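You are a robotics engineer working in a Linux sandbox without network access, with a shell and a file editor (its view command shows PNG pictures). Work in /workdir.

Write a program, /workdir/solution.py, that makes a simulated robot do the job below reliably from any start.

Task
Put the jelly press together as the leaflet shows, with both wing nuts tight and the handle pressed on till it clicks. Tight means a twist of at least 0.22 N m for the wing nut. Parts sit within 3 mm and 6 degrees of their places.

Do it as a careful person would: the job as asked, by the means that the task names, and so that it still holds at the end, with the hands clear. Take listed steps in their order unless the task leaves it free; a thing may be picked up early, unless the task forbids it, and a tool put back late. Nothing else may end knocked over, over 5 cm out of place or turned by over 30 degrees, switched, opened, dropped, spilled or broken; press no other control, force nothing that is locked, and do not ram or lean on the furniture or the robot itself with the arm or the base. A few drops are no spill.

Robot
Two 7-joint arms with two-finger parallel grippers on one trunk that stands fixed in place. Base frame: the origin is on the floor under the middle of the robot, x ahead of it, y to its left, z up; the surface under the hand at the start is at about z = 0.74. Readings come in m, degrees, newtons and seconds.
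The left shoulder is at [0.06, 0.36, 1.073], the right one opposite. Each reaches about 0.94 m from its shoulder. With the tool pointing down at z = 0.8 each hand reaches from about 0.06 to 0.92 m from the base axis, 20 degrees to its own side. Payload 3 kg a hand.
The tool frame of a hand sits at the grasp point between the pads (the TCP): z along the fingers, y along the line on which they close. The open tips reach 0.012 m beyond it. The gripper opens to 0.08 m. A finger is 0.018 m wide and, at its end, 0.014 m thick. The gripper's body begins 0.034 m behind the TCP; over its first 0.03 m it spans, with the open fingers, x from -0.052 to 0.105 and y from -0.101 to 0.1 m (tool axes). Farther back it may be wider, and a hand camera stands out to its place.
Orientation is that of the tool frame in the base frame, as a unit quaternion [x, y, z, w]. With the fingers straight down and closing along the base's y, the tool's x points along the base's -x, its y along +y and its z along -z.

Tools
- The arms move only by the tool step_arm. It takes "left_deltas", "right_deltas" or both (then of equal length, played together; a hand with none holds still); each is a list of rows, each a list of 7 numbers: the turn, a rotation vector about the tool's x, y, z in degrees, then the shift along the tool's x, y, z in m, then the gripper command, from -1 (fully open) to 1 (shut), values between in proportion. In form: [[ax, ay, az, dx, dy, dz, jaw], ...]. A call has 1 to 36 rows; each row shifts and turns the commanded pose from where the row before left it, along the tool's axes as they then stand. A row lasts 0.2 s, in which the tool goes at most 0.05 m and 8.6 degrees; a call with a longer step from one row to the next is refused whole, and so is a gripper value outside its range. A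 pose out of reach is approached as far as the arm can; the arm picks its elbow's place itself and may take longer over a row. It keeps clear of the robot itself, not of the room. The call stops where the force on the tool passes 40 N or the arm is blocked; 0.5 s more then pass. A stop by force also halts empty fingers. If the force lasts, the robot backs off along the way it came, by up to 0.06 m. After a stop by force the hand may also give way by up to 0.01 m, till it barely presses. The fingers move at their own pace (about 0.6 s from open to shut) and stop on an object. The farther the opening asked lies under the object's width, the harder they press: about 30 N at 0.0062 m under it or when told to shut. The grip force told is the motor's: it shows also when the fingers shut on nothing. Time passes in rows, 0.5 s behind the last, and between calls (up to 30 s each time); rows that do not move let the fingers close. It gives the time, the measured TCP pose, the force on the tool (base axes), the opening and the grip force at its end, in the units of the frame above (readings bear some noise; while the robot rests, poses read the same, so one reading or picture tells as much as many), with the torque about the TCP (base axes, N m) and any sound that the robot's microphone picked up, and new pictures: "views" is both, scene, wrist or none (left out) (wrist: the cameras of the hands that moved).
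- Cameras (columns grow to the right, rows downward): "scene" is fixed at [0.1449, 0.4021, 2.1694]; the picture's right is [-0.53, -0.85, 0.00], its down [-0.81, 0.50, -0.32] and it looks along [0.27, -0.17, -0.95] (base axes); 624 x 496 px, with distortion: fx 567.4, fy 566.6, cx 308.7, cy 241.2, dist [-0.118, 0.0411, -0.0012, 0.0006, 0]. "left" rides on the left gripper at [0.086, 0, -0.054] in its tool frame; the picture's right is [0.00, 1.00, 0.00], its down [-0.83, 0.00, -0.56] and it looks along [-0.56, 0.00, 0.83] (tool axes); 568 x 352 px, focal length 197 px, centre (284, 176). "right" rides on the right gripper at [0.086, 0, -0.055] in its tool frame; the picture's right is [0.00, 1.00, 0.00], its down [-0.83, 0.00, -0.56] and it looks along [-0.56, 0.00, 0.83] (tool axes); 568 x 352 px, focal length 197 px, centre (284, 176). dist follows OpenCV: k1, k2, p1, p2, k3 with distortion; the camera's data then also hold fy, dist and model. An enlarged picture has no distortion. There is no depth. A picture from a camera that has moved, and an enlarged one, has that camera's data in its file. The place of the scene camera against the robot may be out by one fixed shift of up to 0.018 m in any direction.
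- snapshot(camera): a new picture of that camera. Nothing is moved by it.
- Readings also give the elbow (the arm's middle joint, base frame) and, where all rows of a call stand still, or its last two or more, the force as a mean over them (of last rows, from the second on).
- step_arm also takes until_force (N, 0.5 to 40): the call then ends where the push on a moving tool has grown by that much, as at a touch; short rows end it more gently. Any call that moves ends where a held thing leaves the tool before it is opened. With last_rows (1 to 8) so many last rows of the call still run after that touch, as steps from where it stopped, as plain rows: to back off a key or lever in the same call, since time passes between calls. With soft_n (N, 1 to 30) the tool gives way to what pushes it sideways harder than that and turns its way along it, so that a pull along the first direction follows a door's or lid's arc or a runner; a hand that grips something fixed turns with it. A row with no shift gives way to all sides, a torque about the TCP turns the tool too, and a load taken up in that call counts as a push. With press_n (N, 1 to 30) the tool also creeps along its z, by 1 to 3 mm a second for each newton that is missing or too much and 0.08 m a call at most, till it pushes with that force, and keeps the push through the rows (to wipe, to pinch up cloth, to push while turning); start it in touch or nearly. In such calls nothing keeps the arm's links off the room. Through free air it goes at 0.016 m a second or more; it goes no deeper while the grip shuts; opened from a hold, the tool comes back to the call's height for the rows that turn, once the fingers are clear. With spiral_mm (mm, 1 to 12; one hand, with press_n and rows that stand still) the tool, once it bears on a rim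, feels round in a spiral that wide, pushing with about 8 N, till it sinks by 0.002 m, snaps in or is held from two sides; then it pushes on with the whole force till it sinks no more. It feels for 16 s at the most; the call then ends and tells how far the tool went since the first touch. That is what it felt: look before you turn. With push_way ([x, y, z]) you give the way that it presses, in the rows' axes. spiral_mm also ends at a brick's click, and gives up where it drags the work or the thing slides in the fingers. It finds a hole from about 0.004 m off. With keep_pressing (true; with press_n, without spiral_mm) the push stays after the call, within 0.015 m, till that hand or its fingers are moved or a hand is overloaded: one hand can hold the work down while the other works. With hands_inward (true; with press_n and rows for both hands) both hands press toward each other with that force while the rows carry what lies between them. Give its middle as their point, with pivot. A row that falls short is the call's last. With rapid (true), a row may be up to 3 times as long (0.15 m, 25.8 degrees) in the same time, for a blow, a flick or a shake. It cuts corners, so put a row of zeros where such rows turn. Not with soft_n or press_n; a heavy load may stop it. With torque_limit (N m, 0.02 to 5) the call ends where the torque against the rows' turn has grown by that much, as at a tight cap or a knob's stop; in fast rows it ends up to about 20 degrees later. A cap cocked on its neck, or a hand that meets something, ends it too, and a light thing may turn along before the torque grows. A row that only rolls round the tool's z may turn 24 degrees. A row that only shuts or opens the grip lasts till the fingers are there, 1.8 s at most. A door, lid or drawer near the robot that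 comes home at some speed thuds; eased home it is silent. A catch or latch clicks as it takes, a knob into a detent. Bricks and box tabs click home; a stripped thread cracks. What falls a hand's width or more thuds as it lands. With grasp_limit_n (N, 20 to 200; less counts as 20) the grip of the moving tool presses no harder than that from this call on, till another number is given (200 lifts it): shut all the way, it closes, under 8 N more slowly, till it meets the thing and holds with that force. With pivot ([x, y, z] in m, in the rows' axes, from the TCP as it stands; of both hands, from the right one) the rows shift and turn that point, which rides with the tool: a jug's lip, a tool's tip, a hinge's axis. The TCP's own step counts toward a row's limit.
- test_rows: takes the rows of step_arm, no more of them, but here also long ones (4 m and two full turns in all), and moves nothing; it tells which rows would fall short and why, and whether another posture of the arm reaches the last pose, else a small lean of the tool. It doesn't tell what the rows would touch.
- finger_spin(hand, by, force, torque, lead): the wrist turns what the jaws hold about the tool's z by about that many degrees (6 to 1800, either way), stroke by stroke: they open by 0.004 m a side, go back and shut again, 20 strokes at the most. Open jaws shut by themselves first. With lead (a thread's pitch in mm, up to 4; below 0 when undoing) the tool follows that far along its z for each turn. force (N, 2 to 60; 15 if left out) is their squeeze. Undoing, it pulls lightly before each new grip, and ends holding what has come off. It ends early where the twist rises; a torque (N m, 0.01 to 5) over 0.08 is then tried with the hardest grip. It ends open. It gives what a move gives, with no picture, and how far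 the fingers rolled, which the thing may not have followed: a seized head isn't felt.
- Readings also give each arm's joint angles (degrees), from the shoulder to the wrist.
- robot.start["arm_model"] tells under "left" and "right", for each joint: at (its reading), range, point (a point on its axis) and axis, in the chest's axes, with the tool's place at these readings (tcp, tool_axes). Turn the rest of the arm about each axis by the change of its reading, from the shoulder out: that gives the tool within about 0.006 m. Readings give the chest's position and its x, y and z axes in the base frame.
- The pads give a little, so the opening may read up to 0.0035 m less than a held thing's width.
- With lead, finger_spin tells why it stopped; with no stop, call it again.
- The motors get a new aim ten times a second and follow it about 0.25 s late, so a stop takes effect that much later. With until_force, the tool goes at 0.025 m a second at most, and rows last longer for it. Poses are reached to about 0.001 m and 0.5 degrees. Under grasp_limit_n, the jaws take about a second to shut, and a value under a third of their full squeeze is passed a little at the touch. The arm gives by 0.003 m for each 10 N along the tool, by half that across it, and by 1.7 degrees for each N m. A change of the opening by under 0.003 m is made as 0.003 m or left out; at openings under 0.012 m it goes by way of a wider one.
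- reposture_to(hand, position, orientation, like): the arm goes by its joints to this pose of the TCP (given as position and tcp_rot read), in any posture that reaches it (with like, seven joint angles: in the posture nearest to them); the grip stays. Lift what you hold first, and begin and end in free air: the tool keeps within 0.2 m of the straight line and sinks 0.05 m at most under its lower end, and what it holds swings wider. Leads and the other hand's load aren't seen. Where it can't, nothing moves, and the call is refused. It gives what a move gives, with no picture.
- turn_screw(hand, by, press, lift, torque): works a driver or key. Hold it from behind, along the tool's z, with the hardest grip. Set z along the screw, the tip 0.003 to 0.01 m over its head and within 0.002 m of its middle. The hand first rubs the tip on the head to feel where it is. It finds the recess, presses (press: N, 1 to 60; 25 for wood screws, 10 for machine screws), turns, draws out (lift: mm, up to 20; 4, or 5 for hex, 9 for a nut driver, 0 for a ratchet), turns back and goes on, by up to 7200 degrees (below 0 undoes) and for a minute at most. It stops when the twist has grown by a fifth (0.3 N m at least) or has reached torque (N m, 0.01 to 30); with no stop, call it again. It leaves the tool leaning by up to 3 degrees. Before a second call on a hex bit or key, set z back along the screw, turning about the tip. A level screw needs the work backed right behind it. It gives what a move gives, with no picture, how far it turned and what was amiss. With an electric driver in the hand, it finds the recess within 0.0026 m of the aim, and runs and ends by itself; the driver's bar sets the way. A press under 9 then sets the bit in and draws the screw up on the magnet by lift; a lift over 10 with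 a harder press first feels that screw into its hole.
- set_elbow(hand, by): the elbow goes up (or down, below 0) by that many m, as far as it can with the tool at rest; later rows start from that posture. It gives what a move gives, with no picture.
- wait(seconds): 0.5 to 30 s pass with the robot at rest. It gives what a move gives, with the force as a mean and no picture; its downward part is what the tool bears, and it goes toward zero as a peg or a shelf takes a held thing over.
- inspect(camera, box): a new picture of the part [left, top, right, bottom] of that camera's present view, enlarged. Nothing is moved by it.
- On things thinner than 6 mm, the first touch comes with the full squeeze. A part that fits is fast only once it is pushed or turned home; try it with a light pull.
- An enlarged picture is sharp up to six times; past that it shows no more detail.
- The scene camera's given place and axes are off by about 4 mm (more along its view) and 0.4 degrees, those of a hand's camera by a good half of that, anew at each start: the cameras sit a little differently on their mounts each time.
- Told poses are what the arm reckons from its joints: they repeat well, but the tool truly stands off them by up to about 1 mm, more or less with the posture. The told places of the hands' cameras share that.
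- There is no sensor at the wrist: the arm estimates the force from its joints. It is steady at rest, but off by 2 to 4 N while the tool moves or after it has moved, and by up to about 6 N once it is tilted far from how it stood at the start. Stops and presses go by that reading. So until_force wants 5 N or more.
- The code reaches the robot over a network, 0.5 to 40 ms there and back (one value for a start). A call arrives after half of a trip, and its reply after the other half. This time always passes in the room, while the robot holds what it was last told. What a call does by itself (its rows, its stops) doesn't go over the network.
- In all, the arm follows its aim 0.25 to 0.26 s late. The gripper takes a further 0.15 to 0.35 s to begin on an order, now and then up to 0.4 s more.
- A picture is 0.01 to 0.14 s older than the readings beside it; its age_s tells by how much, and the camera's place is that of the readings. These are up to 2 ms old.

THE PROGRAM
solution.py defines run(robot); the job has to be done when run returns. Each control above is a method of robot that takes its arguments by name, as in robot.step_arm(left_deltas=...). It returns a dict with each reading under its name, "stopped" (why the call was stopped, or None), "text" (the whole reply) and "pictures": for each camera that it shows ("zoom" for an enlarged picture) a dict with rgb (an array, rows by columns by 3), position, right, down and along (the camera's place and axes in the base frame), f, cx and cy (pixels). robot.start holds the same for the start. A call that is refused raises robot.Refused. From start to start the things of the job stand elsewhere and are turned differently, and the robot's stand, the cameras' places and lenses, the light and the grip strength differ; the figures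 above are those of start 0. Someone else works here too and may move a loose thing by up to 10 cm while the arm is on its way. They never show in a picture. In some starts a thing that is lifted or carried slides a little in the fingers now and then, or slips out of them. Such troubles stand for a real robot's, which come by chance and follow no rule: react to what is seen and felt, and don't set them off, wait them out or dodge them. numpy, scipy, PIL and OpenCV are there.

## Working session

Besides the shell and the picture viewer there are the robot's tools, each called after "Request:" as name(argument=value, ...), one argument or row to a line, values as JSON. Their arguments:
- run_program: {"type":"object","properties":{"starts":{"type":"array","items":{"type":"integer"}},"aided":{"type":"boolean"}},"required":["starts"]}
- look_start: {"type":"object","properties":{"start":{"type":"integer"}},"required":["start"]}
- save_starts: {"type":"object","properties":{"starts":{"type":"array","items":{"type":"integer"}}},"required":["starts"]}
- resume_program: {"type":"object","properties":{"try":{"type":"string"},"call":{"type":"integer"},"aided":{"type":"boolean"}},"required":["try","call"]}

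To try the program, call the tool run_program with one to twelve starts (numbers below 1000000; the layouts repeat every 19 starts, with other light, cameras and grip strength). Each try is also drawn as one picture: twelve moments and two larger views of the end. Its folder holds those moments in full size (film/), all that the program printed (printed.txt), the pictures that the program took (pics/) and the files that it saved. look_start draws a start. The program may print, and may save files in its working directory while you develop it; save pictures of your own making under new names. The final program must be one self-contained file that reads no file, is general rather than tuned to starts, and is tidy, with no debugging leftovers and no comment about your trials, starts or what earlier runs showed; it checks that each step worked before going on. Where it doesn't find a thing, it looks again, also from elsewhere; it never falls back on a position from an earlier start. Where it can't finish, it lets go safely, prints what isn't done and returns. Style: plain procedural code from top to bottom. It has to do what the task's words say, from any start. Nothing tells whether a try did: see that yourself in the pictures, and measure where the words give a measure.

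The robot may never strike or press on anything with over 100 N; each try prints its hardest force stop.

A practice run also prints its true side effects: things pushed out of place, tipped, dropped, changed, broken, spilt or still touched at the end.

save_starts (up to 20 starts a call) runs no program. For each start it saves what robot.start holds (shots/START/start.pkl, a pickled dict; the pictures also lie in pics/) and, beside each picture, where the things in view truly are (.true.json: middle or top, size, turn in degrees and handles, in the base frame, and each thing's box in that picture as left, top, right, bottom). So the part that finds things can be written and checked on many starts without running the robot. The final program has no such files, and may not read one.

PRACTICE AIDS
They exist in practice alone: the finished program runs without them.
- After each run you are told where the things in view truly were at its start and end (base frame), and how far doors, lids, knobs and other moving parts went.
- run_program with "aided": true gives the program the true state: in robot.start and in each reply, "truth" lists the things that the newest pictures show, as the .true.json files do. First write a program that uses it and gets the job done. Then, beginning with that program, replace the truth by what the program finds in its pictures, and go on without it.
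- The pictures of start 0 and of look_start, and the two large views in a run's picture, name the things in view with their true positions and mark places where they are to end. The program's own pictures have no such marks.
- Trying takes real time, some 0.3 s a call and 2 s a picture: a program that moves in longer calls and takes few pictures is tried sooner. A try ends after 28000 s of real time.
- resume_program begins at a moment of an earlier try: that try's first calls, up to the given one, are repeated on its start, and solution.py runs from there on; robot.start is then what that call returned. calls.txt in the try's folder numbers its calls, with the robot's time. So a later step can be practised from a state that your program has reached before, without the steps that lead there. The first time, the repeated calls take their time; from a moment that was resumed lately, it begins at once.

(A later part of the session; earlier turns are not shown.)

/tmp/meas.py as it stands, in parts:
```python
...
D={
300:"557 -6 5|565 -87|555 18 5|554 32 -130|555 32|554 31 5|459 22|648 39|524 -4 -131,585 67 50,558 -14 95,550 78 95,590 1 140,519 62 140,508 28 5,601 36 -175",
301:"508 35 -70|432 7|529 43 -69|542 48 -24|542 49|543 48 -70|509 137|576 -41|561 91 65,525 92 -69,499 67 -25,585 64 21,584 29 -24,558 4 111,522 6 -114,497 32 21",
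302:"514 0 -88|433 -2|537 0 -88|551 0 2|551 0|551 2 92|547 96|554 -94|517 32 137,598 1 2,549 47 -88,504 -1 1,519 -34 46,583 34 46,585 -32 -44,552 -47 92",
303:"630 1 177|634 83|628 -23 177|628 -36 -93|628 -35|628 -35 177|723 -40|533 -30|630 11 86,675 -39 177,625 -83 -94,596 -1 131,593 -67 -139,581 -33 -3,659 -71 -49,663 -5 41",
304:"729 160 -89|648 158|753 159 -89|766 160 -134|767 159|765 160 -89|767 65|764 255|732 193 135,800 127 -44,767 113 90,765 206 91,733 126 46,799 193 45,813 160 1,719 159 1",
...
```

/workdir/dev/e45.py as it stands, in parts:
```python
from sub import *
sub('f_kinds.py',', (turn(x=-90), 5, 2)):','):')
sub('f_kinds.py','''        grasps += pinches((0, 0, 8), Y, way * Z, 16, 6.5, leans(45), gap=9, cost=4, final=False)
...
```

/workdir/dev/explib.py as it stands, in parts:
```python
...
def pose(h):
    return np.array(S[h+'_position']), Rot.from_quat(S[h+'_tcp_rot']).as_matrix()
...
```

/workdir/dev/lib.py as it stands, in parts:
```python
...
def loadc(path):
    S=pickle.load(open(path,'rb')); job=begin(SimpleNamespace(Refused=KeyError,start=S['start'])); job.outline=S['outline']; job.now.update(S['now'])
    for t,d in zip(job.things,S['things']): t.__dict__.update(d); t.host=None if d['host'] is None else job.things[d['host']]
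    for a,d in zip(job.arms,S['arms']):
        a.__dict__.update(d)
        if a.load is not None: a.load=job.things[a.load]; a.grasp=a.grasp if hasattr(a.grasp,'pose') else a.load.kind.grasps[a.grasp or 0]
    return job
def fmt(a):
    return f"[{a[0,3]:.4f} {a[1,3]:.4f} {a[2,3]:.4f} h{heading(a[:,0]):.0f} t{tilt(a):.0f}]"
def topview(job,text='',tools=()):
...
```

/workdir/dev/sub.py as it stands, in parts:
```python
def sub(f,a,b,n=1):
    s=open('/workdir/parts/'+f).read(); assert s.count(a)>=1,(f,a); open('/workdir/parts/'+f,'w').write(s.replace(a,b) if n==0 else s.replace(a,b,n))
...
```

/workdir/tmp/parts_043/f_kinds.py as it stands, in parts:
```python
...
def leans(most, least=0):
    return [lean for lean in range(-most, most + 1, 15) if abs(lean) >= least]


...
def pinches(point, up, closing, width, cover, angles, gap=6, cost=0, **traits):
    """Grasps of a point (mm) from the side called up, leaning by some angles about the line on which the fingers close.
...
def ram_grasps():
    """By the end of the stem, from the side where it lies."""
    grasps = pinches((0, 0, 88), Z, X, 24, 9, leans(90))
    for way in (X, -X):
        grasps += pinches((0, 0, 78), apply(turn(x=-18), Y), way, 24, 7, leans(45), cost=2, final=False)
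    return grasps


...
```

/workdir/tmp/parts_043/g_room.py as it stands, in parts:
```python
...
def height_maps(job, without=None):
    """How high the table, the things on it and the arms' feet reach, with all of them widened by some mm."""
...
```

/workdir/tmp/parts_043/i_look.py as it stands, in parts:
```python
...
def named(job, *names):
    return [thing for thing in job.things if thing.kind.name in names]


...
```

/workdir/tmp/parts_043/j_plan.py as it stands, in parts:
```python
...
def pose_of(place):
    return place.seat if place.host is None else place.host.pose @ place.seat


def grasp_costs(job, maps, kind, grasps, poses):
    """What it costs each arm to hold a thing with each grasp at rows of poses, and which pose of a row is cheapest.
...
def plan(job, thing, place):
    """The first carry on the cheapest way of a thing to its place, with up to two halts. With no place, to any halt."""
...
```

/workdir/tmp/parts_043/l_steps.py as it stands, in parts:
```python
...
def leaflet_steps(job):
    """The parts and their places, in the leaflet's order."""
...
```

Request:
run_program(
  starts=[308],
  aided=true,
)

```text
start 308: the program ran to its end; ended at 1260 s after 681 calls; force stops 0; side effects: none; picture: runs/044_start308/film.png
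truly, at the start (base frame, m): press base middle [0.565, 0.08, 0.852], turned -88.0 degrees; juice cup middle [0.522, 0.301, 0.763], turned -55.0 degrees; juice pan middle [0.7, 0.348, 0.752], turned 156.0 degrees; oak stave middle [0.439, -0.137, 0.794], turned 6.0 degrees; oak stave middle [0.445, -0.198, 0.794], turned 6.0 degrees; oak stave middle [0.451, -0.26, 0.794], turned 6.0 degrees; oak stave middle [0.457, -0.322, 0.794], turned 6.0 degrees; oak stave middle [0.499, -0.131, 0.794], turned 6.0 degrees; oak stave middle [0.505, -0.193, 0.794], turned 6.0 degrees; oak stave middle [0.511, -0.254, 0.794], turned 6.0 degrees; oak stave middle [0.516, -0.316, 0.794], turned 6.0 degrees; basket hoop middle [0.634, -0.131, 0.748], turned -95.0 degrees; press ram middle [0.508, 0.579, 0.788], turned -77.0 degrees; cross beam middle [0.858, -0.291, 0.757], turned 117.0 degrees; wing nut middle [0.507, 0.494, 0.749], turned -146.0 degrees; wing nut middle [0.628, -0.43, 0.749], turned 125.0 degrees
truly, at the end (base frame, m): press base middle [0.565, 0.08, 0.852], turned -88.0 degrees; juice cup middle [0.484, 0.077, 0.774], turned -85.0 degrees; juice pan middle [0.588, 0.081, 0.816], turned -88.0 degrees; oak stave middle [0.567, 0.114, 0.856], turned 138.0 degrees; oak stave middle [0.636, 0.05, 0.856], turned 138.0 degrees; oak stave middle [0.599, 0.129, 0.856], turned 93.0 degrees; oak stave middle [0.554, 0.08, 0.856], turned 2.0 degrees; oak stave middle [0.569, 0.047, 0.856], turned 47.0 degrees; oak stave middle [0.633, 0.116, 0.856], turned 47.0 degrees; oak stave middle [0.648, 0.084, 0.856], turned 2.0 degrees; oak stave middle [0.603, 0.035, 0.856], turned 92.0 degrees; basket hoop middle [0.601, 0.082, 0.892], turned -42.0 degrees; press ram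 middle [0.601, 0.082, 0.868], turned -146.0 degrees; cross beam middle [0.602, 0.082, 0.961], turned 92.0 degrees; wing nut middle [0.598, 0.176, 0.965], turned -173.0 degrees; wing nut middle [0.606, -0.014, 0.965], turned 158.0 degrees
The press is put together.
```

```bash
cd /workdir; cat >> /tmp/meas.py <<'EOF'
print()
for s,t in D.items():
    P=t.split('|'); v=lambda x:np.array(x.split(),float)
    b=v(P[0]); n1,n2=v(P[6]),v(P[7]); a=np.arctan2(*(n1-n2)[::-1]); a+=np.pi*round((np.radians(b[2])-a)/np.pi)
    R=np.array([[np.cos(a),-np.sin(a)],[np.sin(a),np.cos(a)]]); o=(b[:2]+R@[0,36.5]+n1+n2+v(P[5])[:2])/4
    st=np.array([v(x) for x in P[8].split(',')])[:,:2].mean(0); r=v(P[4])
    print(s,'yaw',b[2],'basket in base frame',(R.T@(st-o)).round(1),'ram',(R.T@(r-o)).round(1),'%.1f'%np.linalg.norm(r-o),'ram-basket world',(r-st).round(1))
EOF
python /tmp/meas.py | tail -12; grep -n "PLAN pan" -A 22 runs/044_start308/log.txt | cut -c1-170; grep -n "PLAN ram" -A 20 runs/044_start308/log.txt | cut -c1-170; cat dev/lib.py | head -60; cat dev/t52.py
```

```text
300 yaw 5.0 basket in base frame [0.8 1.1] ram [1.4 1.3] 1.9 ram-basket world [0.6 0.2]
301 yaw -70.0 basket in base frame [-0.6 -1. ] ram [-1.2 -0.1] 1.2 ram-basket world [0.6 0.9]
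302 yaw -88.0 basket in base frame [1.3 0.2] ram [1.3 0.3] 1.4 ram-basket world [0.1 0. ]
303 yaw 177.0 basket in base frame [0.2 0.9] ram [ 0.  -0.1] 0.1 ram-basket world [0.2 1. ]
304 yaw -89.0 basket in base frame [0.5 0.6] ram [1.2 1.6] 2.0 ram-basket world [ 1.  -0.6]
305 yaw -90.0 basket in base frame [-0.  -1.1] ram [ 1.  -2.1] 2.3 ram-basket world [-1. -1.]
306 yaw 1.0 basket in base frame [ 0.9 -0.8] ram [ 2.9 -0.7] 3.0 ram-basket world [2.  0.1]
307 yaw -91.0 basket in base frame [ 0.3 -0.9] ram [ 0.  -0.6] 0.6 ram-basket world [0.2 0.2]
308 yaw -88.0 basket in base frame [-0.7  0.2] ram [0.1 0.1] 0.2 ram-basket world [ 0.  -0.9]
309 yaw -84.0 basket in base frame [-0.7 -0.4] ram [-0.6 -1.3] 1.4 ram-basket world [-0.9 -0.1]
310 yaw -95.0 basket in base frame [-0.6  1.2] ram [-0.5 -0.4] 0.7 ram-basket world [-1.6  0.1]
311 yaw 86.0 basket in base frame [ 0.2 -0.8] ram [-0.3 -0.6] 0.7 ram-basket world [-0.2 -0.5]
40:  60 PLAN pan 0.89 left 26.40 0.00 True [0.7308 0.4114 0.7562 h66 t180]
41-  68 look_at pan 1.47 0.88 (3.1 3.3 -0.9 0.1 -0.0 0.2)
42-  71   between 0.77 (-0.2 0.4 0.3 0.5 0.0 0.0)
43-  73 gripped pan 26.40 26.40 (-2.2 0.1 -0.1 -0.2 -0.1 -0.1)
44-  77   load 0.81 (-1.6 0.0 0.8 0.1 -0.3 -0.0)
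45-  77   place 0.97 (0.9 0.4 0.0 0.0 -0.1 0.2)
46-  80   load 0.84 (0.0 0.1 -0.3 0.2 0.4 0.0)
47-  80   place 0.95 (-0.2 -0.6 0.4 0.0 -0.1 -0.2)
48-  81   above (0.5 -0.3 0.2 -0.3 0.0 0.0)
49-  82   down (0.5 0.1 -8.6 -0.3 0.0 0.0) (-0.6 0.9 -3.9)
50-  85   place 0.94 (0.1 0.2 0.3 0.0 -0.0 0.0)
51-  85   seated 0.89 (-0.4 -0.6 -0.3 -0.0 0.0 0.1)
52-  85 PLAN stave 3.24 right 29.00 1.06 True [0.5185 -0.3162 0.8413 h-174 t150]
53-  92 look_at stave 1.52 0.92 (-1.0 0.1 -1.7 -0.0 -0.2 -0.0)
54-  92   own 0.94 (-0.1 0.1 0.0 -0.0 0.0 -0.0)
55-  95   between 0.91 (-0.5 0.2 -0.1 0.0 0.0 0.1)
56-  96 gripped stave 29.00 28.30 (0.3 1.2 -0.3 0.3 -0.1 0.1)
57- 101   load 0.95 (0.5 -1.0 0.6 0.8 0.2 0.4)
58- 101   place 0.92 (-1.1 -0.1 -1.1 0.0 -0.0 -0.0)
59- 104   load 0.96 (-0.0 -0.0 -0.2 -0.0 -0.1 -0.1)
60- 104   place 0.90 (0.3 -0.5 -0.2 -0.0 0.0 -0.0)
61- 105   above (0.1 -0.1 -0.4 0.2 -0.1 0.0)
62- 106   down (0.3 -0.4 -0.2 0.1 -0.1 -0.1) (-1.8 1.5 5.0)
180: 291 PLAN ram 0.82 left 24.00 0.00 True [0.5102 0.5794 0.8312 h-151 t180]
181- 296 look_at ram 1.66 0.89 (-0.6 0.9 -0.7 0.1 -0.4 -2.3)
182- 299   between 0.89 (0.0 -0.4 0.3 -0.3 0.0 0.0)
183- 300 gripped ram 24.00 23.30 (-0.6 0.1 0.2 0.3 -0.3 -0.2)
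184- 305   load 0.90 (-0.3 -0.3 -0.4 -0.1 -0.1 0.1)
185- 305   place 0.90 (2.9 0.2 -0.1 0.0 -0.0 -0.1)
186- 308   load 0.92 (0.2 -0.5 -0.0 -0.1 -0.0 0.1)
187- 308   place 0.90 (-0.4 -0.5 0.0 -0.0 -0.0 -0.0)
188- 309   above (0.7 0.4 -0.3 0.2 0.0 0.1)
189- 310   down (-0.5 -0.1 -2.0 -0.2 0.2 0.1) (-0.8 0.1 4.6)
190- 313   place 0.87 (-0.4 -0.1 0.2 -0.1 -0.0 0.2)
191- 313   seated 0.77 (0.5 -0.2 1.8 -0.5 0.1 -1.3)
192- 313 PLAN beam 22.49 right 16.00 4.00 False [0.8340 -0.2734 0.7605 h-63 t175]
193- 320 look_at beam 1.69 0.89 (2.0 -0.8 -1.4 3.9 -0.1 -0.4)
194- 323   between 0.71 (-0.1 -0.4 0.4 0.2 0.3 0.1)
195- 324 gripped beam 16.00 15.80 (0.3 0.7 0.2 -0.0 0.1 -0.2)
196- 328   load 0.92 (-0.7 -0.3 0.3 -0.3 0.1 -0.8)
197- 331   above (0.5 0.6 0.2 0.1 0.1 -0.1)
198- 332   down (-0.1 0.3 -0.6 0.1 0.1 -0.1) (-1.7 0.3 -3.8)
199- 334 PLAN beam 7.57 right 28.00 2.27 True [0.6640 -0.1933 0.7570 h90 t135]
200- 340 look_at beam 1.52 0.92 (-0.9 -1.4 -1.1 -0.5 -0.6 2.4)
import pickle,glob,os,json,time,sys
for f in sorted(glob.glob('/workdir/parts/[a-z]_*.py')): exec(compile(open(f).read(),f,'exec'))
from PIL import Image
def state_tool(st,hand): return frame(st[hand+'_position'],Rotation.from_quat(st[hand+'_tcp_rot']).as_matrix())
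def load(path,hand=None,mount=np.eye(4)):
    p=pickle.load(open(path,'rb')); hand=hand or ('left' if 'left' in os.path.basename(path) else 'right')
    st=p['state']; v=make_view(p,mount,state_tool(st,hand),st[hand+'_width']); v.name=path.split('/')[-2][4:]+'/'+os.path.basename(path)[:-4]; v.truth=p.get('truth'); v.side=hand; v.tool=state_tool(st,hand)
    return v
def draw(v,items,scale=1,cover=np.zeros((0,3,3)),text=''):
    im=cv2.resize(v.rgb,None,fx=scale,fy=scale,interpolation=cv2.INTER_CUBIC)
    for shape,pose in items:
        p=project(v,edge_points(v,shape,pose,cover,3/scale)[0])[0]
        p=np.round((p+.5)*scale-.5).astype(int); im[p[:,1],p[:,0]]=(255,0,255)
    cv2.putText(im,getattr(v,'name','')+' '+text,(3,12),0,0.4,(255,0,255)); return im
def sheet(ims,cols=3,out='/workdir/tmp/s.png'):
    h=max(i.shape[0] for i in ims);w=max(i.shape[1] for i in ims); rows=(len(ims)+cols-1)//cols; S=np.zeros((rows*h,cols*w,3),np.uint8)
    for k,im in enumerate(ims): S[k//cols*h:k//cols*h+im.shape[0],k%cols*w:k%cols*w+im.shape[1]]=im
    Image.fromarray(S).save(out)
def truths(start):
    T={}
    for c in ['scene','left','right']:
        for t in json.load(open(f'/workdir/shots/{start%19}/pics/000_{c}.true.json'))['things']: T[(t['name'],tuple(t['centre']))]=t
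    return list(T.values())
def loadp(path):
    """a picture saved by the dev run, with the things as the program then believed them"""
    p=pickle.load(open(path,'rb')); st=p['state']; h=p['side']
    T=state_tool(st,h)@shift(*p.get('pivot',(0,0,0)))
    v=make_view(p,p['mount'],T,st[h+'_width']); v.name=path.split('/')[-2]+'/'+os.path.basename(path)[:-4]; v.tool=T; v.white=p['white']
    job=SimpleNamespace(things=make_things(),arms=[])
    for t,(n,pose,found,host,seat,held) in zip(job.things,p['things']):
        t.pose,t.found,t.seat,t.held=pose,found,seat,held; t.host=named(job,host)[0] if host else None
    if v.white is not None: v.odds=colour_odds(v,v.white)
    return v,job
PAL={"table":(200,200,200),"green":(0,160,0),"grey":(90,90,140),"paper":(255,255,255),"blue":(0,0,255),"wood":(255,170,60),"black":(60,60,60),"brown":(140,60,0),"brass":(255,255,0),"red":(255,0,0)}
def oddsim(v): return sum(v.odds[k][...,None]*np.array(c) for k,c in PAL.items()).astype(np.uint8)
def loadc(path):
    S=pickle.load(open(path,'rb')); job=begin(SimpleNamespace(Refused=KeyError,start=S['start'])); job.outline=S['outline']; job.now.update(S['now'])
    for t,d in zip(job.things,S['things']): t.__dict__.update(d); t.host=None if d['host'] is None else job.things[d['host']]
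    for a,d in zip(job.arms,S['arms']):
        a.__dict__.update(d)
        if a.load is not None: a.load=job.things[a.load]; a.grasp=a.grasp if hasattr(a.grasp,'pose') else a.load.kind.grasps[a.grasp or 0]
    return job
def fmt(a):
    return f"[{a[0,3]:.4f} {a[1,3]:.4f} {a[2,3]:.4f} h{heading(a[:,0]):.0f} t{tilt(a):.0f}]"
def topview(job,text='',tools=()):
    cov=triangles([t for t in job.things if t.pose is not None]); col=np.concatenate([t.shape.colours for t in job.things if t.pose is not None])
    im=np.full((480,760,3),200,np.uint8); px=lambda p:np.stack([380-p[...,1]*500,560-p[...,0]*500],-1)
    cv2.polylines(im,[px(job.outline).astype(np.int32)],True,(0,0,0))
    for k in np.argsort(cov[...,2].max(1)): cv2.fillConvexPoly(im,np.round(px(cov[k])*16).astype(np.int32),PAL.get(col[k],(120,120,120)),cv2.LINE_8,4)
    for T in tools:
        for p in px(apply(T,BODY)).astype(int): cv2.circle(im,tuple(p.tolist()),0,(255,0,255))
    for s in(1,-1): cv2.circle(im,tuple(px(np.array([0.06,0.36*s])).astype(int).tolist()),int(0.79*500),(90,90,90))
    cv2.putText(im,text,(3,14),0,0.5,(0,0,0)); return im
def why(job,t,P=None):
    maps=height_maps(job,t); k=t.kind; P=t.pose if P is None else P
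    print(k.name,fmt(P))
    for g in k.grasps:
      for tw in k.twins[:8]:
        T=(P@tw@g.pose)[None]
        if T[0,2,2]>0.1 or abs(T[0,2,1])>.45: continue
import numpy as np,re,glob
D="""200 541 51 -80 564 54 -80 578 56 578 57 561 151 593 -37
201 572 166 -179 573 143 -179 573 130 574 131 477 128 667 131
202 592 152 -174 594 129 -174 595 115 594 115 690 125 501 106
203 590 85 -92 613 85 -91 626 84 627 83 630 179 624 -11
204 477 81 176 475 59 175 473 45 474 45 379 52 569 37
205 557 -6 5 555 18 5 554 31 553 31 459 22 649 39
206 509 33 -68 530 42 -68 543 46 543 46 508 135 578 -41
207 513 2 -89 537 1 -90 550 1 551 0 549 97 551 -93
208 630 0 176 629 -23 177 628 -37 627 -38 723 -42 533 -30
209 729 160 -89 752 160 -89 766 160 765 159 768 66 764 256
210 652 0 -90 674 0 -90 688 -1 689 0 688 95 688 -95
211 604 183 1 604 205 0 604 219 606 218 699 221 509 218
212 614 1 -93 636 0 -93 650 -1 649 -1 654 94 646 -96
213 565 79 -87 588 81 -87 601 81 600 82 606 -14 597 176
214 562 144 -84 585 146 -83 598 148 599 146 609 54 588 243
215 571 89 -95 593 87 -95 606 86 606 86 616 180 599 -9
216 530 136 86 507 138 86 494 139 495 139 500 233 487 44
217 566 77 104 544 72 104 531 68 531 69 553 -24 508 161
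218 594 110 -90 616 109 -91 629 110 630 108 631 204 629 14
231 614 1 -93 637 0 -93 651 -1 650 -1 655 94 645 -95
233 563 144 -83 585 147 -83 599 148 600 148 610 54 588 242
234 571 89 -95 594 87 -95 607 86 607 85 616 180 599 -9
236 566 77 104 543 71 104 530 67 531 67 508 160 553 -24
237 594 109 -90 617 110 -89 630 110 629 109 630 204 631 14"""
R=[]
for l in D.splitlines():
    v=list(map(float,l.split())); s=int(v[0])
    ay=lambda a:np.array([-np.sin(np.radians(a)),np.cos(np.radians(a))])
    base=((np.array(v[1:3])+36.4*ay(v[3]))+(np.array(v[11:13])+v[13:15]))/3
    pan=(np.array(v[4:6])+13.5*ay(v[6]))*.6+.4*np.array(v[7:9]); ram=np.array(v[9:11])
    r=glob.glob(f'/workdir/runs/04[12]_start{s}')[0]
    L=open(r+'/log.txt').read().splitlines()
    k=[i for i,x in enumerate(L) if 'gripped ram' in x][-1]
    dn=[x for x in L[k:] if ' down ' in x][0]; se=[x for x in L[k:] if 'seated' in x][0]; c=int(dn.split()[0])
    tr=[x for x in open(r+'/trace.txt') if int(x.split()[0])==c][0]
    h=float(re.search(r' h(\S+) t',tr)[1]); tl=re.search(r' t(\d+)\]',tr)[1]
    ex=np.array([np.cos(np.radians(h)),np.sin(np.radians(h))]); ey=np.array([ex[1],-ex[0]])
    d=ram-pan; R.append([d@ex,d@ey,*(ram-base),*(pan-base)])
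    print(s,tr.split()[2][0],'t'+tl,'ram-pan tool(%.1f %.1f)'%(d@ex,d@ey),'pan-base %.1f ram-base %.1f'%(np.linalg.norm(pan-base),np.linalg.norm(ram-base)),dn[8:45],se[8:])
R=np.array(R); print(R.mean(0).round(2),R.std(0).round(2))
```

```bash
cd /workdir/dev; python t52.py; grep -h "PLAN ram" ../runs/04[12]_start*/log.txt | cut -c1-100
```

```text
200 l t179 ram-pan tool(0.1 0.9) pan-base 1.1 ram-base 1.1 own (0.4 0.6 -1.8 -0.3 -0.2 0.0) (-2. eated 0.84 (0.9 0.2 2.0 -0.7 -0.0 -0.7)
201 l t165 ram-pan tool(-1.4 0.7) pan-base 0.9 ram-base 2.3 own (-1.0 -0.1 -2.7 -0.2 -0.2 -0.1) ( eated 0.80 (0.1 -1.4 2.1 -0.4 -0.3 -0.5)
202 l t179 ram-pan tool(1.0 -0.8) pan-base 0.4 ram-base 1.7 own (-0.0 -0.8 -1.9 -0.0 -0.1 -0.0) ( eated 0.78 (-0.7 0.6 1.7 -0.6 0.1 0.7)
203 l t164 ram-pan tool(-1.6 -0.1) pan-base 0.7 ram-base 0.9 own (-0.7 0.1 -2.5 0.1 0.0 0.2) (1.5  eated 0.74 (-0.1 -1.2 2.3 -0.3 0.1 1.1)
204 l t180 ram-pan tool(-0.6 0.0) pan-base 1.0 ram-base 0.5 own (-0.2 -0.5 -1.5 0.1 -0.1 -0.1) (- eated 0.77 (-0.6 0.1 2.2 -0.6 0.2 0.1)
205 l t180 ram-pan tool(0.5 -0.8) pan-base 0.9 ram-base 1.1 own (1.0 0.0 -2.2 0.1 -0.2 0.2) (-1.1 eated 0.80 (0.1 0.9 2.6 -0.7 0.0 0.5)
206 r t180 ram-pan tool(0.3 -0.6) pan-base 0.3 ram-base 0.9 own (0.6 -0.5 -1.7 -0.2 -0.5 0.0) (-1 eated 0.83 (-0.4 0.3 2.0 -0.6 -0.1 0.2)
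207 l t165 ram-pan tool(-1.2 0.1) pan-base 1.3 ram-base 2.5 own (0.0 -0.1 -2.9 -0.0 -0.2 0.2) (-0 eated 0.72 (-0.6 -0.6 2.8 -0.2 0.1 2.0)
208 l t179 ram-pan tool(0.3 -1.7) pan-base 0.7 ram-base 2.1 own (0.5 -1.6 -1.7 0.0 -0.2 0.3) (-0. eated 0.74 (-1.5 0.4 2.3 -0.8 0.2 1.3)
209 l t180 ram-pan tool(0.0 -1.3) pan-base 0.7 ram-base 2.0 own (0.5 -0.7 -1.1 -0.1 -0.4 0.1) (-0 eated 0.64 (-1.0 0.4 2.1 -0.8 0.2 0.8)
210 l t180 ram-pan tool(-0.6 1.2) pan-base 0.6 ram-base 0.9 own (-0.7 0.9 -1.1 -0.0 -0.2 -0.1) (- eated 0.73 (0.8 -0.1 2.4 -0.7 -0.0 -0.6)
211 l t165 ram-pan tool(-2.1 -0.2) pan-base 0.8 ram-base 2.7 own (-0.8 -0.7 -3.0 -0.0 -0.3 -0.3) ( eated 0.71 (-0.7 -1.9 2.3 -0.6 0.1 1.2)
212 l t180 ram-pan tool(0.5 -0.5) pan-base 0.5 ram-base 1.1 own (0.5 0.6 -1.5 0.0 -0.2 0.0) (-0.4 eated 0.73 (-0.3 0.4 2.1 -0.7 0.2 1.2)
213 l t179 ram-pan tool(1.4 -0.1) pan-base 0.5 ram-base 1.8 own (1.6 0.4 -1.3 0.1 -0.3 0.3) (0.9  eated 0.81 (-0.0 1.5 2.0 -0.6 0.1 1.0)
214 l t165 ram-pan tool(-1.9 -0.5) pan-base 0.5 ram-base 2.3 own (-0.7 0.1 -3.2 0.1 -0.1 0.1) (-0. eated 0.85 (-0.7 -2.0 1.9 -0.6 0.1 0.0)
215 l t180 ram-pan tool(0.3 -0.1) pan-base 1.2 ram-base 1.5 own (-0.6 -0.4 -1.7 -0.1 -0.2 0.2) (0 eated 0.77 (-0.5 0.1 2.0 -0.7 0.1 -0.5)
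216 l t179 ram-pan tool(-1.0 0.7) pan-base 0.5 ram-base 1.5 own (0.0 1.0 -1.7 -0.0 -0.1 -0.2) (-1 eated 0.79 (1.0 0.2 2.4 -0.5 -0.1 -0.6)
217 r t180 ram-pan tool(-0.4 0.4) pan-base 0.4 ram-base 0.7 own (-0.5 0.8 -1.5 0.2 -0.0 -0.0) (-0 eated 0.79 (0.4 -0.8 1.8 -1.0 0.0 -0.5)
218 l t165 ram-pan tool(-1.4 0.0) pan-base 0.8 ram-base 1.3 own (-0.8 1.1 -3.1 -0.0 0.1 0.3) (0.8 eated 0.77 (-0.4 -1.3 2.3 -0.4 0.0 0.3)
231 l t180 ram-pan tool(0.3 -0.6) pan-base 0.6 ram-base 0.4 own (0.1 0.2 -1.8 -0.1 -0.4 0.3) (-0. eated 0.79 (0.3 0.4 2.2 -0.9 0.1 0.3)
233 l t165 ram-pan tool(-1.1 0.9) pan-base 0.5 ram-base 1.0 own (0.1 0.9 -2.5 -0.2 -0.0 0.0) (-0. eated 0.83 (1.1 -0.7 2.2 -0.5 0.1 -0.0)
234 l t179 ram-pan tool(-0.5 -0.8) pan-base 0.3 ram-base 0.7 own (1.2 -0.5 -1.4 -0.1 -0.1 0.2) (-1 eated 0.77 (-1.2 -0.0 2.0 -0.8 0.2 2.0)
236 l t164 ram-pan tool(-1.1 0.5) pan-base 0.9 ram-base 1.2 own (-1.0 0.1 -3.1 -0.1 0.1 0.2) (-1. eated 0.76 (-0.0 -1.6 2.3 -0.6 0.2 2.4)
237 l t164 ram-pan tool(-0.3 -1.7) pan-base 1.2 ram-base 1.5 own (0.8 -0.3 -2.9 -0.3 0.2 0.1) (1.5 eated 0.81 (-1.7 0.2 2.2 -0.5 0.1 -0.5)
[-0.45 -0.19  0.04 -0.45 -0.11 -0.05] [0.91 0.78 1.07 1.01 0.49 0.59]
 273 PLAN ram 0.52 left 24.00 0.00 True [0.6290 0.5150 0.8310 h-164 t180]
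 284 PLAN ram 0.70 left 24.00 0.14 True [0.5028 0.3824 0.8332 h180 t165]
 315 PLAN ram 0.83 left 24.00 0.14 True [0.5013 0.3799 0.8331 h-178 t165]
 275 PLAN ram 0.54 left 24.00 0.00 True [0.6276 0.5984 0.8310 h-153 t180]
 261 PLAN ram 2.06 left 24.00 0.14 True [0.3428 0.5581 0.8330 h-149 t165]
 275 PLAN ram 0.57 left 24.00 0.00 True [0.6893 0.5207 0.8310 h-164 t180]
 292 PLAN ram 0.53 left 24.00 0.00 True [0.6472 0.4620 0.8310 h-165 t180]
 447 PLAN ram 1.08 right 24.00 0.00 True [0.4104 0.2657 0.8310 h-116 t180]
 287 PLAN ram 0.62 left 24.00 0.00 True [0.5697 0.4497 0.8314 h-166 t180]
 309 PLAN ram 1.04 left 24.00 0.14 True [0.5210 0.4371 0.8332 h133 t165]
 313 PLAN ram 0.61 left 24.00 0.00 True [0.6493 0.4806 0.8311 h-164 t180]
 278 PLAN ram 0.91 left 24.00 0.00 True [0.5100 0.5477 0.8312 h-157 t180]
 272 PLAN ram 0.87 left 24.00 0.00 True [0.5462 0.2748 0.8310 h163 t180]
 270 PLAN ram 1.87 left 24.00 0.14 True [0.3861 0.4485 0.8329 h-161 t165]
 266 PLAN ram 0.56 left 24.00 0.00 True [0.6565 0.4298 0.8315 h-178 t180]
 297 PLAN ram 0.80 left 24.00 0.00 True [0.5087 0.5779 0.8310 h-152 t180]
 309 PLAN ram 1.27 left 24.00 0.14 True [0.4338 0.3527 0.8332 h-178 t165]
 273 PLAN ram 0.60 left 24.00 0.00 True [0.5563 0.5259 0.8312 h-165 t180]
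 275 PLAN ram 0.55 left 24.00 0.00 True [0.6974 0.6006 0.8310 h-164 t180]
 268 PLAN ram 0.90 left 24.00 0.14 True [0.4881 0.5154 0.8331 h-162 t165]
 314 PLAN ram 0.87 right 24.00 0.00 True [0.5309 0.0688 0.9117 h-134 t180]
 278 PLAN ram 0.81 left 24.00 0.14 True [0.4824 0.3453 0.8329 h177 t165]
 274 PLAN ram 0.61 left 24.00 0.00 True [0.6605 0.4320 0.8312 h180 t180]
 271 PLAN ram 1.25 left 24.00 0.14 True [0.4348 0.3559 0.8329 h-179 t165]
 274 PLAN ram 0.62 left 24.00 0.00 True [0.5550 0.5250 0.8313 h-165 t180]
 291 PLAN ram 0.91 left 24.00 0.14 True [0.4930 0.5158 0.8329 h-167 t165]
 274 PLAN ram 0.81 left 24.00 0.14 True [0.4802 0.3458 0.8329 h178 t165]
```

```bash
cd /workdir; cat > /tmp/ed.py <<'EOF'
import sys
sys.path.insert(0,'dev')
from sub import *
sub('f_kinds.py','''    """By the end of the stem, from the side where it lies."""
    grasps = pinches((0, 0, 88), Z, X, 24, 9, leans(90))
''','''    """By the end of the stem, best straight, which centres it in the basket. From the side where it lies."""
    grasps = pinches((0, 0, 88), Z, X, 24, 9, [0]) + pinches((0, 0, 88), Z, X, 24, 9, leans(90, 15), cost=2)
''')
EOF
python /tmp/ed.py; cat > dev/t55.py <<'EOF'
from lib import *
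import re
for r in sorted(glob.glob('/workdir/runs/04[12]_start*')):
    L=[l for l in open(r+'/log.txt') if 'PLAN ram' in l]; c=int(L[0].split()[0])
    f=r+'/c%04d.pkl'%c
    if not os.path.exists(f): print(r,'no checkpoint',c); continue
    job=loadc(f); job.failures=[]; name,place=[s for s in leaflet_steps(job) if s[0]=='ram'][0]
    ram,=named(job,'ram'); k=plan(job,ram,place)
    print(r[-3:],L[0].split()[3:5],L[0].split()[-1],'->','%.2f'%k.cost,k.arm.side,k.place is place,fmt(k.start),flush=True)
EOF
cd dev; python t55.py; cd ..; python - <<'EOF'
import difflib
def rd(r):
    L=[l.split() for l in open(f'/workdir/runs/{r}/calls.txt') if l[0].isdigit()]
    t=0;o=[]
    for l in L: o.append((int(l[0]),l[3],float(l[1])-t)); t=float(l[1])
    return o
A,B=rd('043_start308'),rd('044_start308')
for tag,i,j,k,l in difflib.SequenceMatcher(None,[a[1] for a in A],[b[1] for b in B],autojunk=False).get_opcodes():
    if tag!='equal': print(tag,'A',[(a[0],a[1][:4],round(a[2],1)) for a in A[i:j]][:12],'B',[(a[0],a[1][:4],round(a[2],1)) for a in B[k:l]][:12])
    else: print('equal',A[i][0],A[j-1][0],B[k][0],[(a[0],b[0],round(a[2],1),round(b[2],1)) for a,b in zip(A[i:j],B[k:l]) if a[1]=='step_arm' and abs(a[2]-b[2])>0.9][:30])
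EOF
```

```text
200 ['0.52', 'left'] t180] -> 0.52 left True [0.6290 0.5150 0.8310 h-164 t180]
201 ['0.70', 'left'] t165] -> 0.99 left True [0.5028 0.3824 0.8312 h180 t180]
202 ['0.54', 'left'] t180] -> 0.54 left True [0.6276 0.5984 0.8310 h-153 t180]
203 ['2.06', 'left'] t165] -> 2.56 left True [0.3428 0.5581 0.8311 h-149 t180]
204 ['0.57', 'left'] t180] -> 0.57 left True [0.6893 0.5207 0.8310 h-164 t180]
205 ['0.53', 'left'] t180] -> 0.53 left True [0.6472 0.4620 0.8310 h-165 t180]
206 ['1.08', 'right'] t180] -> 1.08 right True [0.4104 0.2657 0.8310 h-116 t180]
207 ['0.62', 'left'] t180] -> 0.62 left True [0.5697 0.4497 0.8314 h-166 t180]
208 ['0.61', 'left'] t180] -> 0.61 left True [0.6493 0.4806 0.8311 h-164 t180]
209 ['0.91', 'left'] t180] -> 0.91 left True [0.5100 0.5477 0.8312 h-157 t180]
210 ['0.87', 'left'] t180] -> 0.87 left True [0.5462 0.2748 0.8310 h163 t180]
211 ['1.87', 'left'] t165] -> 5.87 left True [0.3861 0.4485 0.8329 h-161 t165]
212 ['0.56', 'left'] t180] -> 0.56 left True [0.6565 0.4298 0.8315 h-178 t180]
213 ['0.80', 'left'] t180] -> 0.80 left True [0.5087 0.5779 0.8310 h-152 t180]
214 ['1.27', 'left'] t165] -> 1.83 left True [0.4338 0.3527 0.8313 h-178 t180]
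215 ['0.60', 'left'] t180] -> 0.60 left True [0.5563 0.5259 0.8312 h-165 t180]
216 ['0.55', 'left'] t180] -> 0.55 left True [0.6974 0.6006 0.8310 h-164 t180]
217 ['0.90', 'left'] t165] -> 1.08 left True [0.4881 0.5154 0.8311 h-162 t180]
218 ['0.81', 'left'] t165] -> 1.23 left True [0.4824 0.3453 0.8310 h177 t180]
231 ['0.61', 'left'] t180] -> 0.61 left True [0.6605 0.4320 0.8312 h180 t180]
233 ['1.25', 'left'] t165] -> 1.80 left True [0.4348 0.3559 0.8310 h-179 t180]
234 ['0.62', 'left'] t180] -> 0.62 left True [0.5550 0.5250 0.8313 h-165 t180]
236 ['0.91', 'left'] t165] -> 1.05 left True [0.4930 0.5158 0.8310 h-167 t180]
237 ['0.81', 'left'] t165] -> 1.24 left True [0.4802 0.3458 0.8310 h178 t180]
equal 1 32 1 [(32, 32, 2.1, 1.0)]
insert A [] B [(33, 'repo', 0.8), (34, 'step', 0.8), (35, 'insp', 0.0), (36, 'step', 2.2), (37, 'step', 1.0), (38, 'repo', 1.5), (39, 'repo', 2.1), (40, 'repo', 3.0), (41, 'repo', 2.9), (42, 'step', 2.2), (43, 'insp', 0.0), (44, 'step', 2.4)]
equal 33 36 46 []
insert A [] B [(50, 'repo', 1.6)]
equal 37 49 51 [(48, 62, 2.3, 1.2)]
delete A [(50, 'step', 1.9), (51, 'insp', 0.0), (52, 'step', 8.1), (53, 'step', 1.2)] B []
equal 54 54 64 []
replace A [(55, 'step', 0.9), (56, 'insp', 0.1), (57, 'step', 10.5), (58, 'step', 1.2)] B [(65, 'repo', 2.3)]
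equal 59 73 66 []
delete A [(74, 'step', 2.3)] B []
equal 75 95 81 [(75, 81, 1.4, 2.5)]
delete A [(96, 'step', 1.1), (97, 'step', 2.4), (98, 'insp', 0.0), (99, 'step', 1.1)] B []
equal 100 134 102 [(100, 102, 2.0, 1.1), (101, 103, 0.9, 2.3)]
delete A [(135, 'step', 1.1)] B []
equal 136 144 137 []
insert A [] B [(146, 'step', 1.1), (147, 'step', 2.7), (148, 'insp', 0.1), (149, 'step', 0.9), (150, 'step', 1.9), (151, 'step', 0.9), (152, 'insp', 0.1), (153, 'step', 0.9)]
equal 145 175 154 [(145, 154, 0.9, 2.2), (146, 155, 2.7, 1.0)]
delete A [(176, 'insp', 0.0), (177, 'step', 1.0), (178, 'step', 2.3), (179, 'step', 1.4)] B []
equal 180 199 185 []
delete A [(200, 'insp', 0.0), (201, 'step', 1.0), (202, 'step', 2.5), (203, 'step', 1.4)] B []
equal 204 217 205 []
delete A [(218, 'step', 0.9), (219, 'step', 1.8), (220, 'insp', 0.0), (221, 'step', 0.9), (222, 'step', 2.1), (223, 'step', 0.9), (224, 'insp', 0.0), (225, 'step', 1.0), (226, 'step', 1.9), (227, 'step', 0.9), (228, 'insp', 0.1), (229, 'step', 0.9)] B []
equal 230 270 219 [(262, 251, 3.3, 2.2)]
delete A [(271, 'step', 1.7), (272, 'step', 1.6), (273, 'insp', 0.0), (274, 'step', 1.0)] B []
equal 275 505 260 [(307, 292, 3.7, 2.2), (374, 359, 14.3, 15.8), (495, 480, 1.2, 2.5)]
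insert A [] B [(491, 'insp', 0.1)]
equal 506 506 492 [(506, 492, 1.2, 7.7)]
delete A [(507, 'step', 0.8), (508, 'step', 0.7), (509, 'step', 1.1), (510, 'step', 1.2), (511, 'insp', 0.0)] B []
equal 512 542 493 [(512, 493, 7.3, 1.2), (536, 517, 6.5, 7.7)]
delete A [(543, 'step', 0.7)] B []
equal 544 558 524 []
insert A [] B [(539, 'repo', 1.3)]
equal 559 664 540 [(620, 601, 6.0, 2.5), (621, 602, 1.1, 2.6), (622, 603, 6.0, 3.7), (625, 606, 2.6, 0.9), (626, 607, 2.5, 5.9), (629, 610, 1.0, 2.9), (630, 611, 5.9, 2.6), (633, 614, 2.5, 1.4), (634, 615, 3.0, 5.9), (637, 618, 1.2, 2.5), (638, 619, 5.9, 2.5), (641, 622, 2.5, 1.1), (642, 623, 2.5, 6.0), (645, 626, 1.3, 2.6), (646, 627, 6.0, 2.5), (649, 630, 3.1, 1.1), (650, 631, 1.2, 5.9), (652, 633, 0.8, 2.5), (653, 634, 0.7, 3.7)]
insert A [] B [(646, 'step', 0.9)]
equal 665 693 647 [(678, 660, 3.1, 1.5), (692, 674, 0.9, 3.5)]
insert A [] B [(676, 'step', 1.0), (677, 'step', 1.3)]
equal 694 697 678 []
```

```bash
cd /workdir; sed -n 18,80p runs/043_start308/calls.txt | paste - - - ; sed -n 18,40p runs/044_start308/log.txt | cut -c1-150; ls runs/043_start308/pics | sort -n | head -70 | grep png | tr '\n' ' '; cat > dev/t56.py <<'EOF'
from lib import *
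r='/workdir/runs/041_start211'
L=[l for l in open(r+'/log.txt') if 'PLAN ram' in l]; c=int(L[0].split()[0])
job=loadc(r+'/c%04d.pkl'%c); job.failures=[]; name,place=[s for s in leaflet_steps(job) if s[0]=='ram'][0]
ram,=named(job,'ram'); maps=height_maps(job,ram); kind=ram.kind
ends=np.array([ram.pose@kind.twins,pose_of(place)@kind.twins])
c,t=grasp_costs(job,maps,kind,kind.grasps,ends); print(c[:,:,:14].round(1))
cv2.imwrite('/workdir/tmp/s.png',topview(job)[...,::-1])
EOF
cd dev; python t56.py
```

```text
18 22.8 s snapshot	19 38.2 s inspect	20 54.6 s inspect
21 58.8 s inspect	22 67.2 s inspect	23 73.0 s inspect
24 76.4 s step_arm	25 78.6 s reposture_to	26 80.5 s reposture_to
27 82.8 s reposture_to	28 84.2 s reposture_to	29 85.2 s step_arm
30 85.2 s inspect	31 87.7 s step_arm	32 89.8 s step_arm
33 89.9 s inspect	34 91.7 s step_arm	35 93.2 s step_arm
36 95.7 s step_arm	37 98.7 s reposture_to	38 98.8 s inspect
39 99.8 s step_arm	40 101.7 s step_arm	41 101.8 s inspect
42 103.2 s step_arm	43 105.1 s step_arm	44 106.2 s step_arm
45 107.6 s step_arm	46 107.6 s inspect	47 109.2 s step_arm
48 111.5 s step_arm	49 114.1 s reposture_to	50 116.0 s step_arm
51 116.0 s inspect	52 124.1 s step_arm	53 125.3 s step_arm
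54 126.3 s reposture_to	55 127.2 s step_arm	56 127.3 s inspect
57 137.8 s step_arm	58 139.0 s step_arm	59 140.1 s reposture_to
60 141.1 s step_arm	61 141.1 s inspect	62 146.1 s step_arm
63 148.1 s step_arm	64 148.1 s inspect	65 149.3 s step_arm
66 150.2 s step_arm	67 151.5 s step_arm	68 154.8 s step_arm
69 159.0 s reposture_to	70 159.1 s inspect	71 161.2 s step_arm
72 163.4 s step_arm	73 163.4 s inspect	74 165.7 s step_arm
75 167.1 s step_arm	76 167.8 s step_arm	77 168.6 s step_arm
78 169.7 s step_arm	79 169.8 s inspect	80 172.3 s step_arm
  22 search nut 1.40 0.96 [0.5159 0.4846 0.7490 h-142 t90]
  23   zoomed 1.67 0.98 [0.5147 0.4856 0.7489 h-146 t90]
  23 PLAN cup 2.10 left 54.00 0.14 True [0.5244 0.3016 0.7799 h170 t165]
  30 look_at cup 0.29 0.36 (-22.4 -0.5 1.8 0.0 -0.0 6.6)
  30   again 1.75 0.97 (-26.1 -1.7 -0.8 -0.2 -0.1 -6.8)
  30 PLAN cup 2.11 left 54.00 0.14 True [0.4983 0.2979 0.7800 h178 t165]
  35 look_at cup 0.11 0.12 (-17.4 -0.6 -0.2 0.0 -0.0 7.7)
  35   again 1.73 0.96 (-31.5 -4.9 0.1 0.1 0.0 2.8)
  35 PLAN cup 1.13 right 54.00 0.00 True [0.4667 0.2941 0.7780 h-119 t180]
  43 look_at cup 1.70 0.94 (0.0 1.0 -0.4 0.2 -0.1 2.1)
  46   between 0.95 (-0.1 -0.1 -0.4 0.2 -0.0 -0.1)
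  47 gripped cup 54.00 53.50 (-0.0 1.1 -0.2 -0.1 -0.1 0.0)
  52   load 0.98 (-0.3 -0.5 0.3 0.4 -0.1 0.1)
  52   place 0.91 (-0.6 -0.7 -0.2 0.0 0.1 -0.1)
  55   load 0.98 (-0.2 0.1 -0.4 -0.2 0.0 0.1)
  55   place 0.76 (-0.4 0.3 -0.4 0.1 0.1 -0.1)
  55   place 0.76 (-0.4 0.3 -0.4 0.1 0.0 -0.1)
  55   place 0.77 (-0.4 0.3 -0.5 0.1 0.0 -0.1)
  56   above (-0.2 0.7 -0.3 -0.2 -0.1 0.1)
  57   down (-0.5 0.7 -0.6 -0.1 -0.1 0.1) (-2.8 -0.6 6.0)
  60   place 0.85 (-0.2 -0.0 -0.2 0.1 0.1 0.1)
  60   seated 0.94 (0.6 0.3 0.7 0.1 -0.2 0.5)
  60 PLAN pan 0.89 left 26.40 0.00 True [0.7308 0.4114 0.7562 h66 t180]
000_left.png 000_right.png 000_scene.png 008_zoom.png 009_left.png 011_left.png 018_zoom.png 019_right.png 021_right.png 022_zoom.png 024_zoom.png 026_zoom.png 027_zoom.png 029_zoom.png 039_zoom.png 043_zoom.png 049_zoom.png 053_zoom.png 059_zoom.png 065_zoom.png 071_zoom.png 077_zoom.png 081_zoom.png 088_zoom.png 092_zoom.png 098_zoom.png 106_zoom.png 110_zoom.png 117_zoom.png 120_zoom.png 124_zoom.png 130_zoom.png 139_zoom.png 142_zoom.png 148_zoom.png [[[ inf  inf  inf  6.2  4.5  3.5  3.9  3.5  3.   4.1  5.8  8.4 12.2  inf]
  [ inf  inf  inf  inf  inf  inf  inf  inf  inf  inf  inf  inf  inf  inf]]

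 [[ 0.2  inf  inf  7.7  6.   4.9  2.6  2.4  4.5  5.7  7.4  inf  inf  inf]
  [ inf  inf  inf  8.2  6.4  5.8  2.9  3.1  5.2  6.5  8.   inf  inf  inf]]]
```

```bash
cd /workdir; cat > /tmp/ed.py <<'EOF'
import sys
sys.path.insert(0,'dev')
from sub import *
sub('f_kinds.py','''    grasps = pinches((0, 0, 88), Z, X, 24, 9, [0]) + pinches((0, 0, 88), Z, X, 24, 9, leans(90, 15), cost=2)
''','''    grasps = [grasp for lean in [-10, -5, 5, 10] + leans(90)
              for grasp in pinches((0, 0, 88), Z, X, 24, 9, [lean], cost=min(abs(lean) / 7, 2))]
''')
EOF
python /tmp/ed.py; cd dev; python t55.py | awk '{print $1,$6,$7,$8,$NF}' | paste - - - ; sed -i 's/c\[:,:,:14\]/c[:,:,:17]/' t56.py; python t56.py; cd ..; cat > solution.py <<'EOF'
def run(robot):
    print(robot.start.get("stopped"))
    print(robot.start.get("text"))
EOF
```

```text
200 0.52 left True t180]	201 0.99 left True t180]	202 0.54 left True t180]
203 2.56 left True t180]	204 0.57 left True t180]	205 0.53 left True t180]
206 1.08 right True t180]	207 0.62 left True t180]	208 0.61 left True t180]
209 0.91 left True t180]	210 0.87 left True t180]	211 3.63 left True t175]
212 0.56 left True t180]	213 0.80 left True t180]	214 1.83 left True t180]
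215 0.60 left True t180]	216 0.55 left True t180]	217 1.08 left True t180]
218 1.23 left True t180]	231 0.61 left True t180]	233 1.80 left True t180]
234 0.62 left True t180]	236 1.05 left True t180]	237 1.24 left True t180]
[[[ 3.6  3.1  2.7  3.1  inf  inf  6.2  4.5  3.5  3.9  inf  3.5  3.   4.1
    5.8  8.4 12.2]
  [ inf  inf  inf  inf  inf  inf  inf  inf  inf  inf  inf  inf  inf  inf
    inf  inf  inf]]

 [[ 1.8  1.   0.9  1.7  inf  inf  7.7  6.   4.9  2.6  0.2  2.4  4.5  5.7
    7.4  inf  inf]
  [ 2.1  2.6  3.   2.6  inf  inf  8.2  6.4  5.8  2.9  inf  3.1  5.2  6.5
    8.   inf  inf]]]
```

Request:
resume_program(
  try="043_start308",
  call=690,
  aided=true,
)

```text
start 308: the program ran to its end; ended at 1279 s after 0 calls; force stops 1, the hardest at 40 N; side effects: none; picture: runs/045_start308/film.png
truly, at the start (base frame, m): press base middle [0.565, 0.08, 0.852], turned -88.0 degrees; juice cup middle [0.522, 0.301, 0.763], turned -55.0 degrees; juice pan middle [0.7, 0.348, 0.752], turned 156.0 degrees; oak stave middle [0.439, -0.137, 0.794], turned 6.0 degrees; oak stave middle [0.445, -0.198, 0.794], turned 6.0 degrees; oak stave middle [0.451, -0.26, 0.794], turned 6.0 degrees; oak stave middle [0.457, -0.322, 0.794], turned 6.0 degrees; oak stave middle [0.499, -0.131, 0.794], turned 6.0 degrees; oak stave middle [0.505, -0.193, 0.794], turned 6.0 degrees; oak stave middle [0.511, -0.254, 0.794], turned 6.0 degrees; oak stave middle [0.516, -0.316, 0.794], turned 6.0 degrees; basket hoop middle [0.634, -0.131, 0.748], turned -95.0 degrees; press ram middle [0.508, 0.579, 0.788], turned -77.0 degrees; cross beam middle [0.858, -0.291, 0.757], turned 117.0 degrees; wing nut middle [0.507, 0.494, 0.749], turned -146.0 degrees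; wing nut middle [0.628, -0.43, 0.749], turned 125.0 degrees
truly, at the end (base frame, m): press base middle [0.565, 0.08, 0.852], turned -88.0 degrees; juice cup middle [0.484, 0.077, 0.774], turned 162.0 degrees; juice pan middle [0.588, 0.081, 0.816], turned -87.0 degrees; oak stave middle [0.567, 0.114, 0.856], turned 138.0 degrees; oak stave middle [0.637, 0.05, 0.856], turned 138.0 degrees; oak stave middle [0.6, 0.129, 0.856], turned 93.0 degrees; oak stave middle [0.555, 0.08, 0.856], turned 3.0 degrees; oak stave middle [0.57, 0.047, 0.856], turned 48.0 degrees; oak stave middle [0.634, 0.116, 0.856], turned 48.0 degrees; oak stave middle [0.649, 0.084, 0.856], turned 2.0 degrees; oak stave middle [0.604, 0.035, 0.856], turned 93.0 degrees; basket hoop middle [0.602, 0.082, 0.892], turned -42.0 degrees; press ram middle [0.602, 0.081, 0.868], turned -147.0 degrees; cross beam middle [0.602, 0.081, 0.961], turned 92.0 degrees; wing nut middle [0.598, 0.176, 0.965], turned -106.0 degrees; wing nut middle [0.606, -0.014, 0.965], turned 151.0 degrees
stopped in row 16 (right hand): the force on the tool changed by as much as was asked; the commanded pose now lies on the row's line, as far along as the tool got
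clock: 1279.4
left_position: [0.3299, 0.6198, 1.1502]
left_tcp_rot: [-0.381, 0.925, 0.0, 0.0]
left_contact_force: [-0.9, 0.7, 0.1]
left_torque: [0.01, 0.03, -0.08]
left_width: 0.0533
left_grip_force: 0.1
left_joint angles: [-42.1, -33.4, -1.5, 139.2, -0.8, 74.2, 1.6]
left_elbow: [-0.0199, 0.291, 1.3823]
right_position: [0.6034, 0.0816, 1.0307]
right_tcp_rot: [-0.562, 0.827, 0.002, 0.0]
right_contact_force: [-0.7, 0.5, -1.0]
right_torque: [-0.01, -0.01, -0.08]
right_width: 0.0
right_grip_force: 27.0
right_joint angles: [39.2, 29.2, -0.1, 83.3, 0.3, 67.5, -29.4]
right_elbow: [0.235, -0.2169, 1.3091]
right joints allow a turn about the tool's z of: [160.0, -190.0]
chest position: [0.0, -0.0, 1.073]
chest axes: [[1.0, 0.0, 0.0001], [0.0, 1.0, 0.0], [-0.0001, 0.0, 1.0]]
heard: snap
stops so far: 1, the hardest at 40 N
stopped in row 16 (right hand): the force on the tool changed by as much as was asked; the commanded pose now lies on the row's line, as far along as the tool got
```

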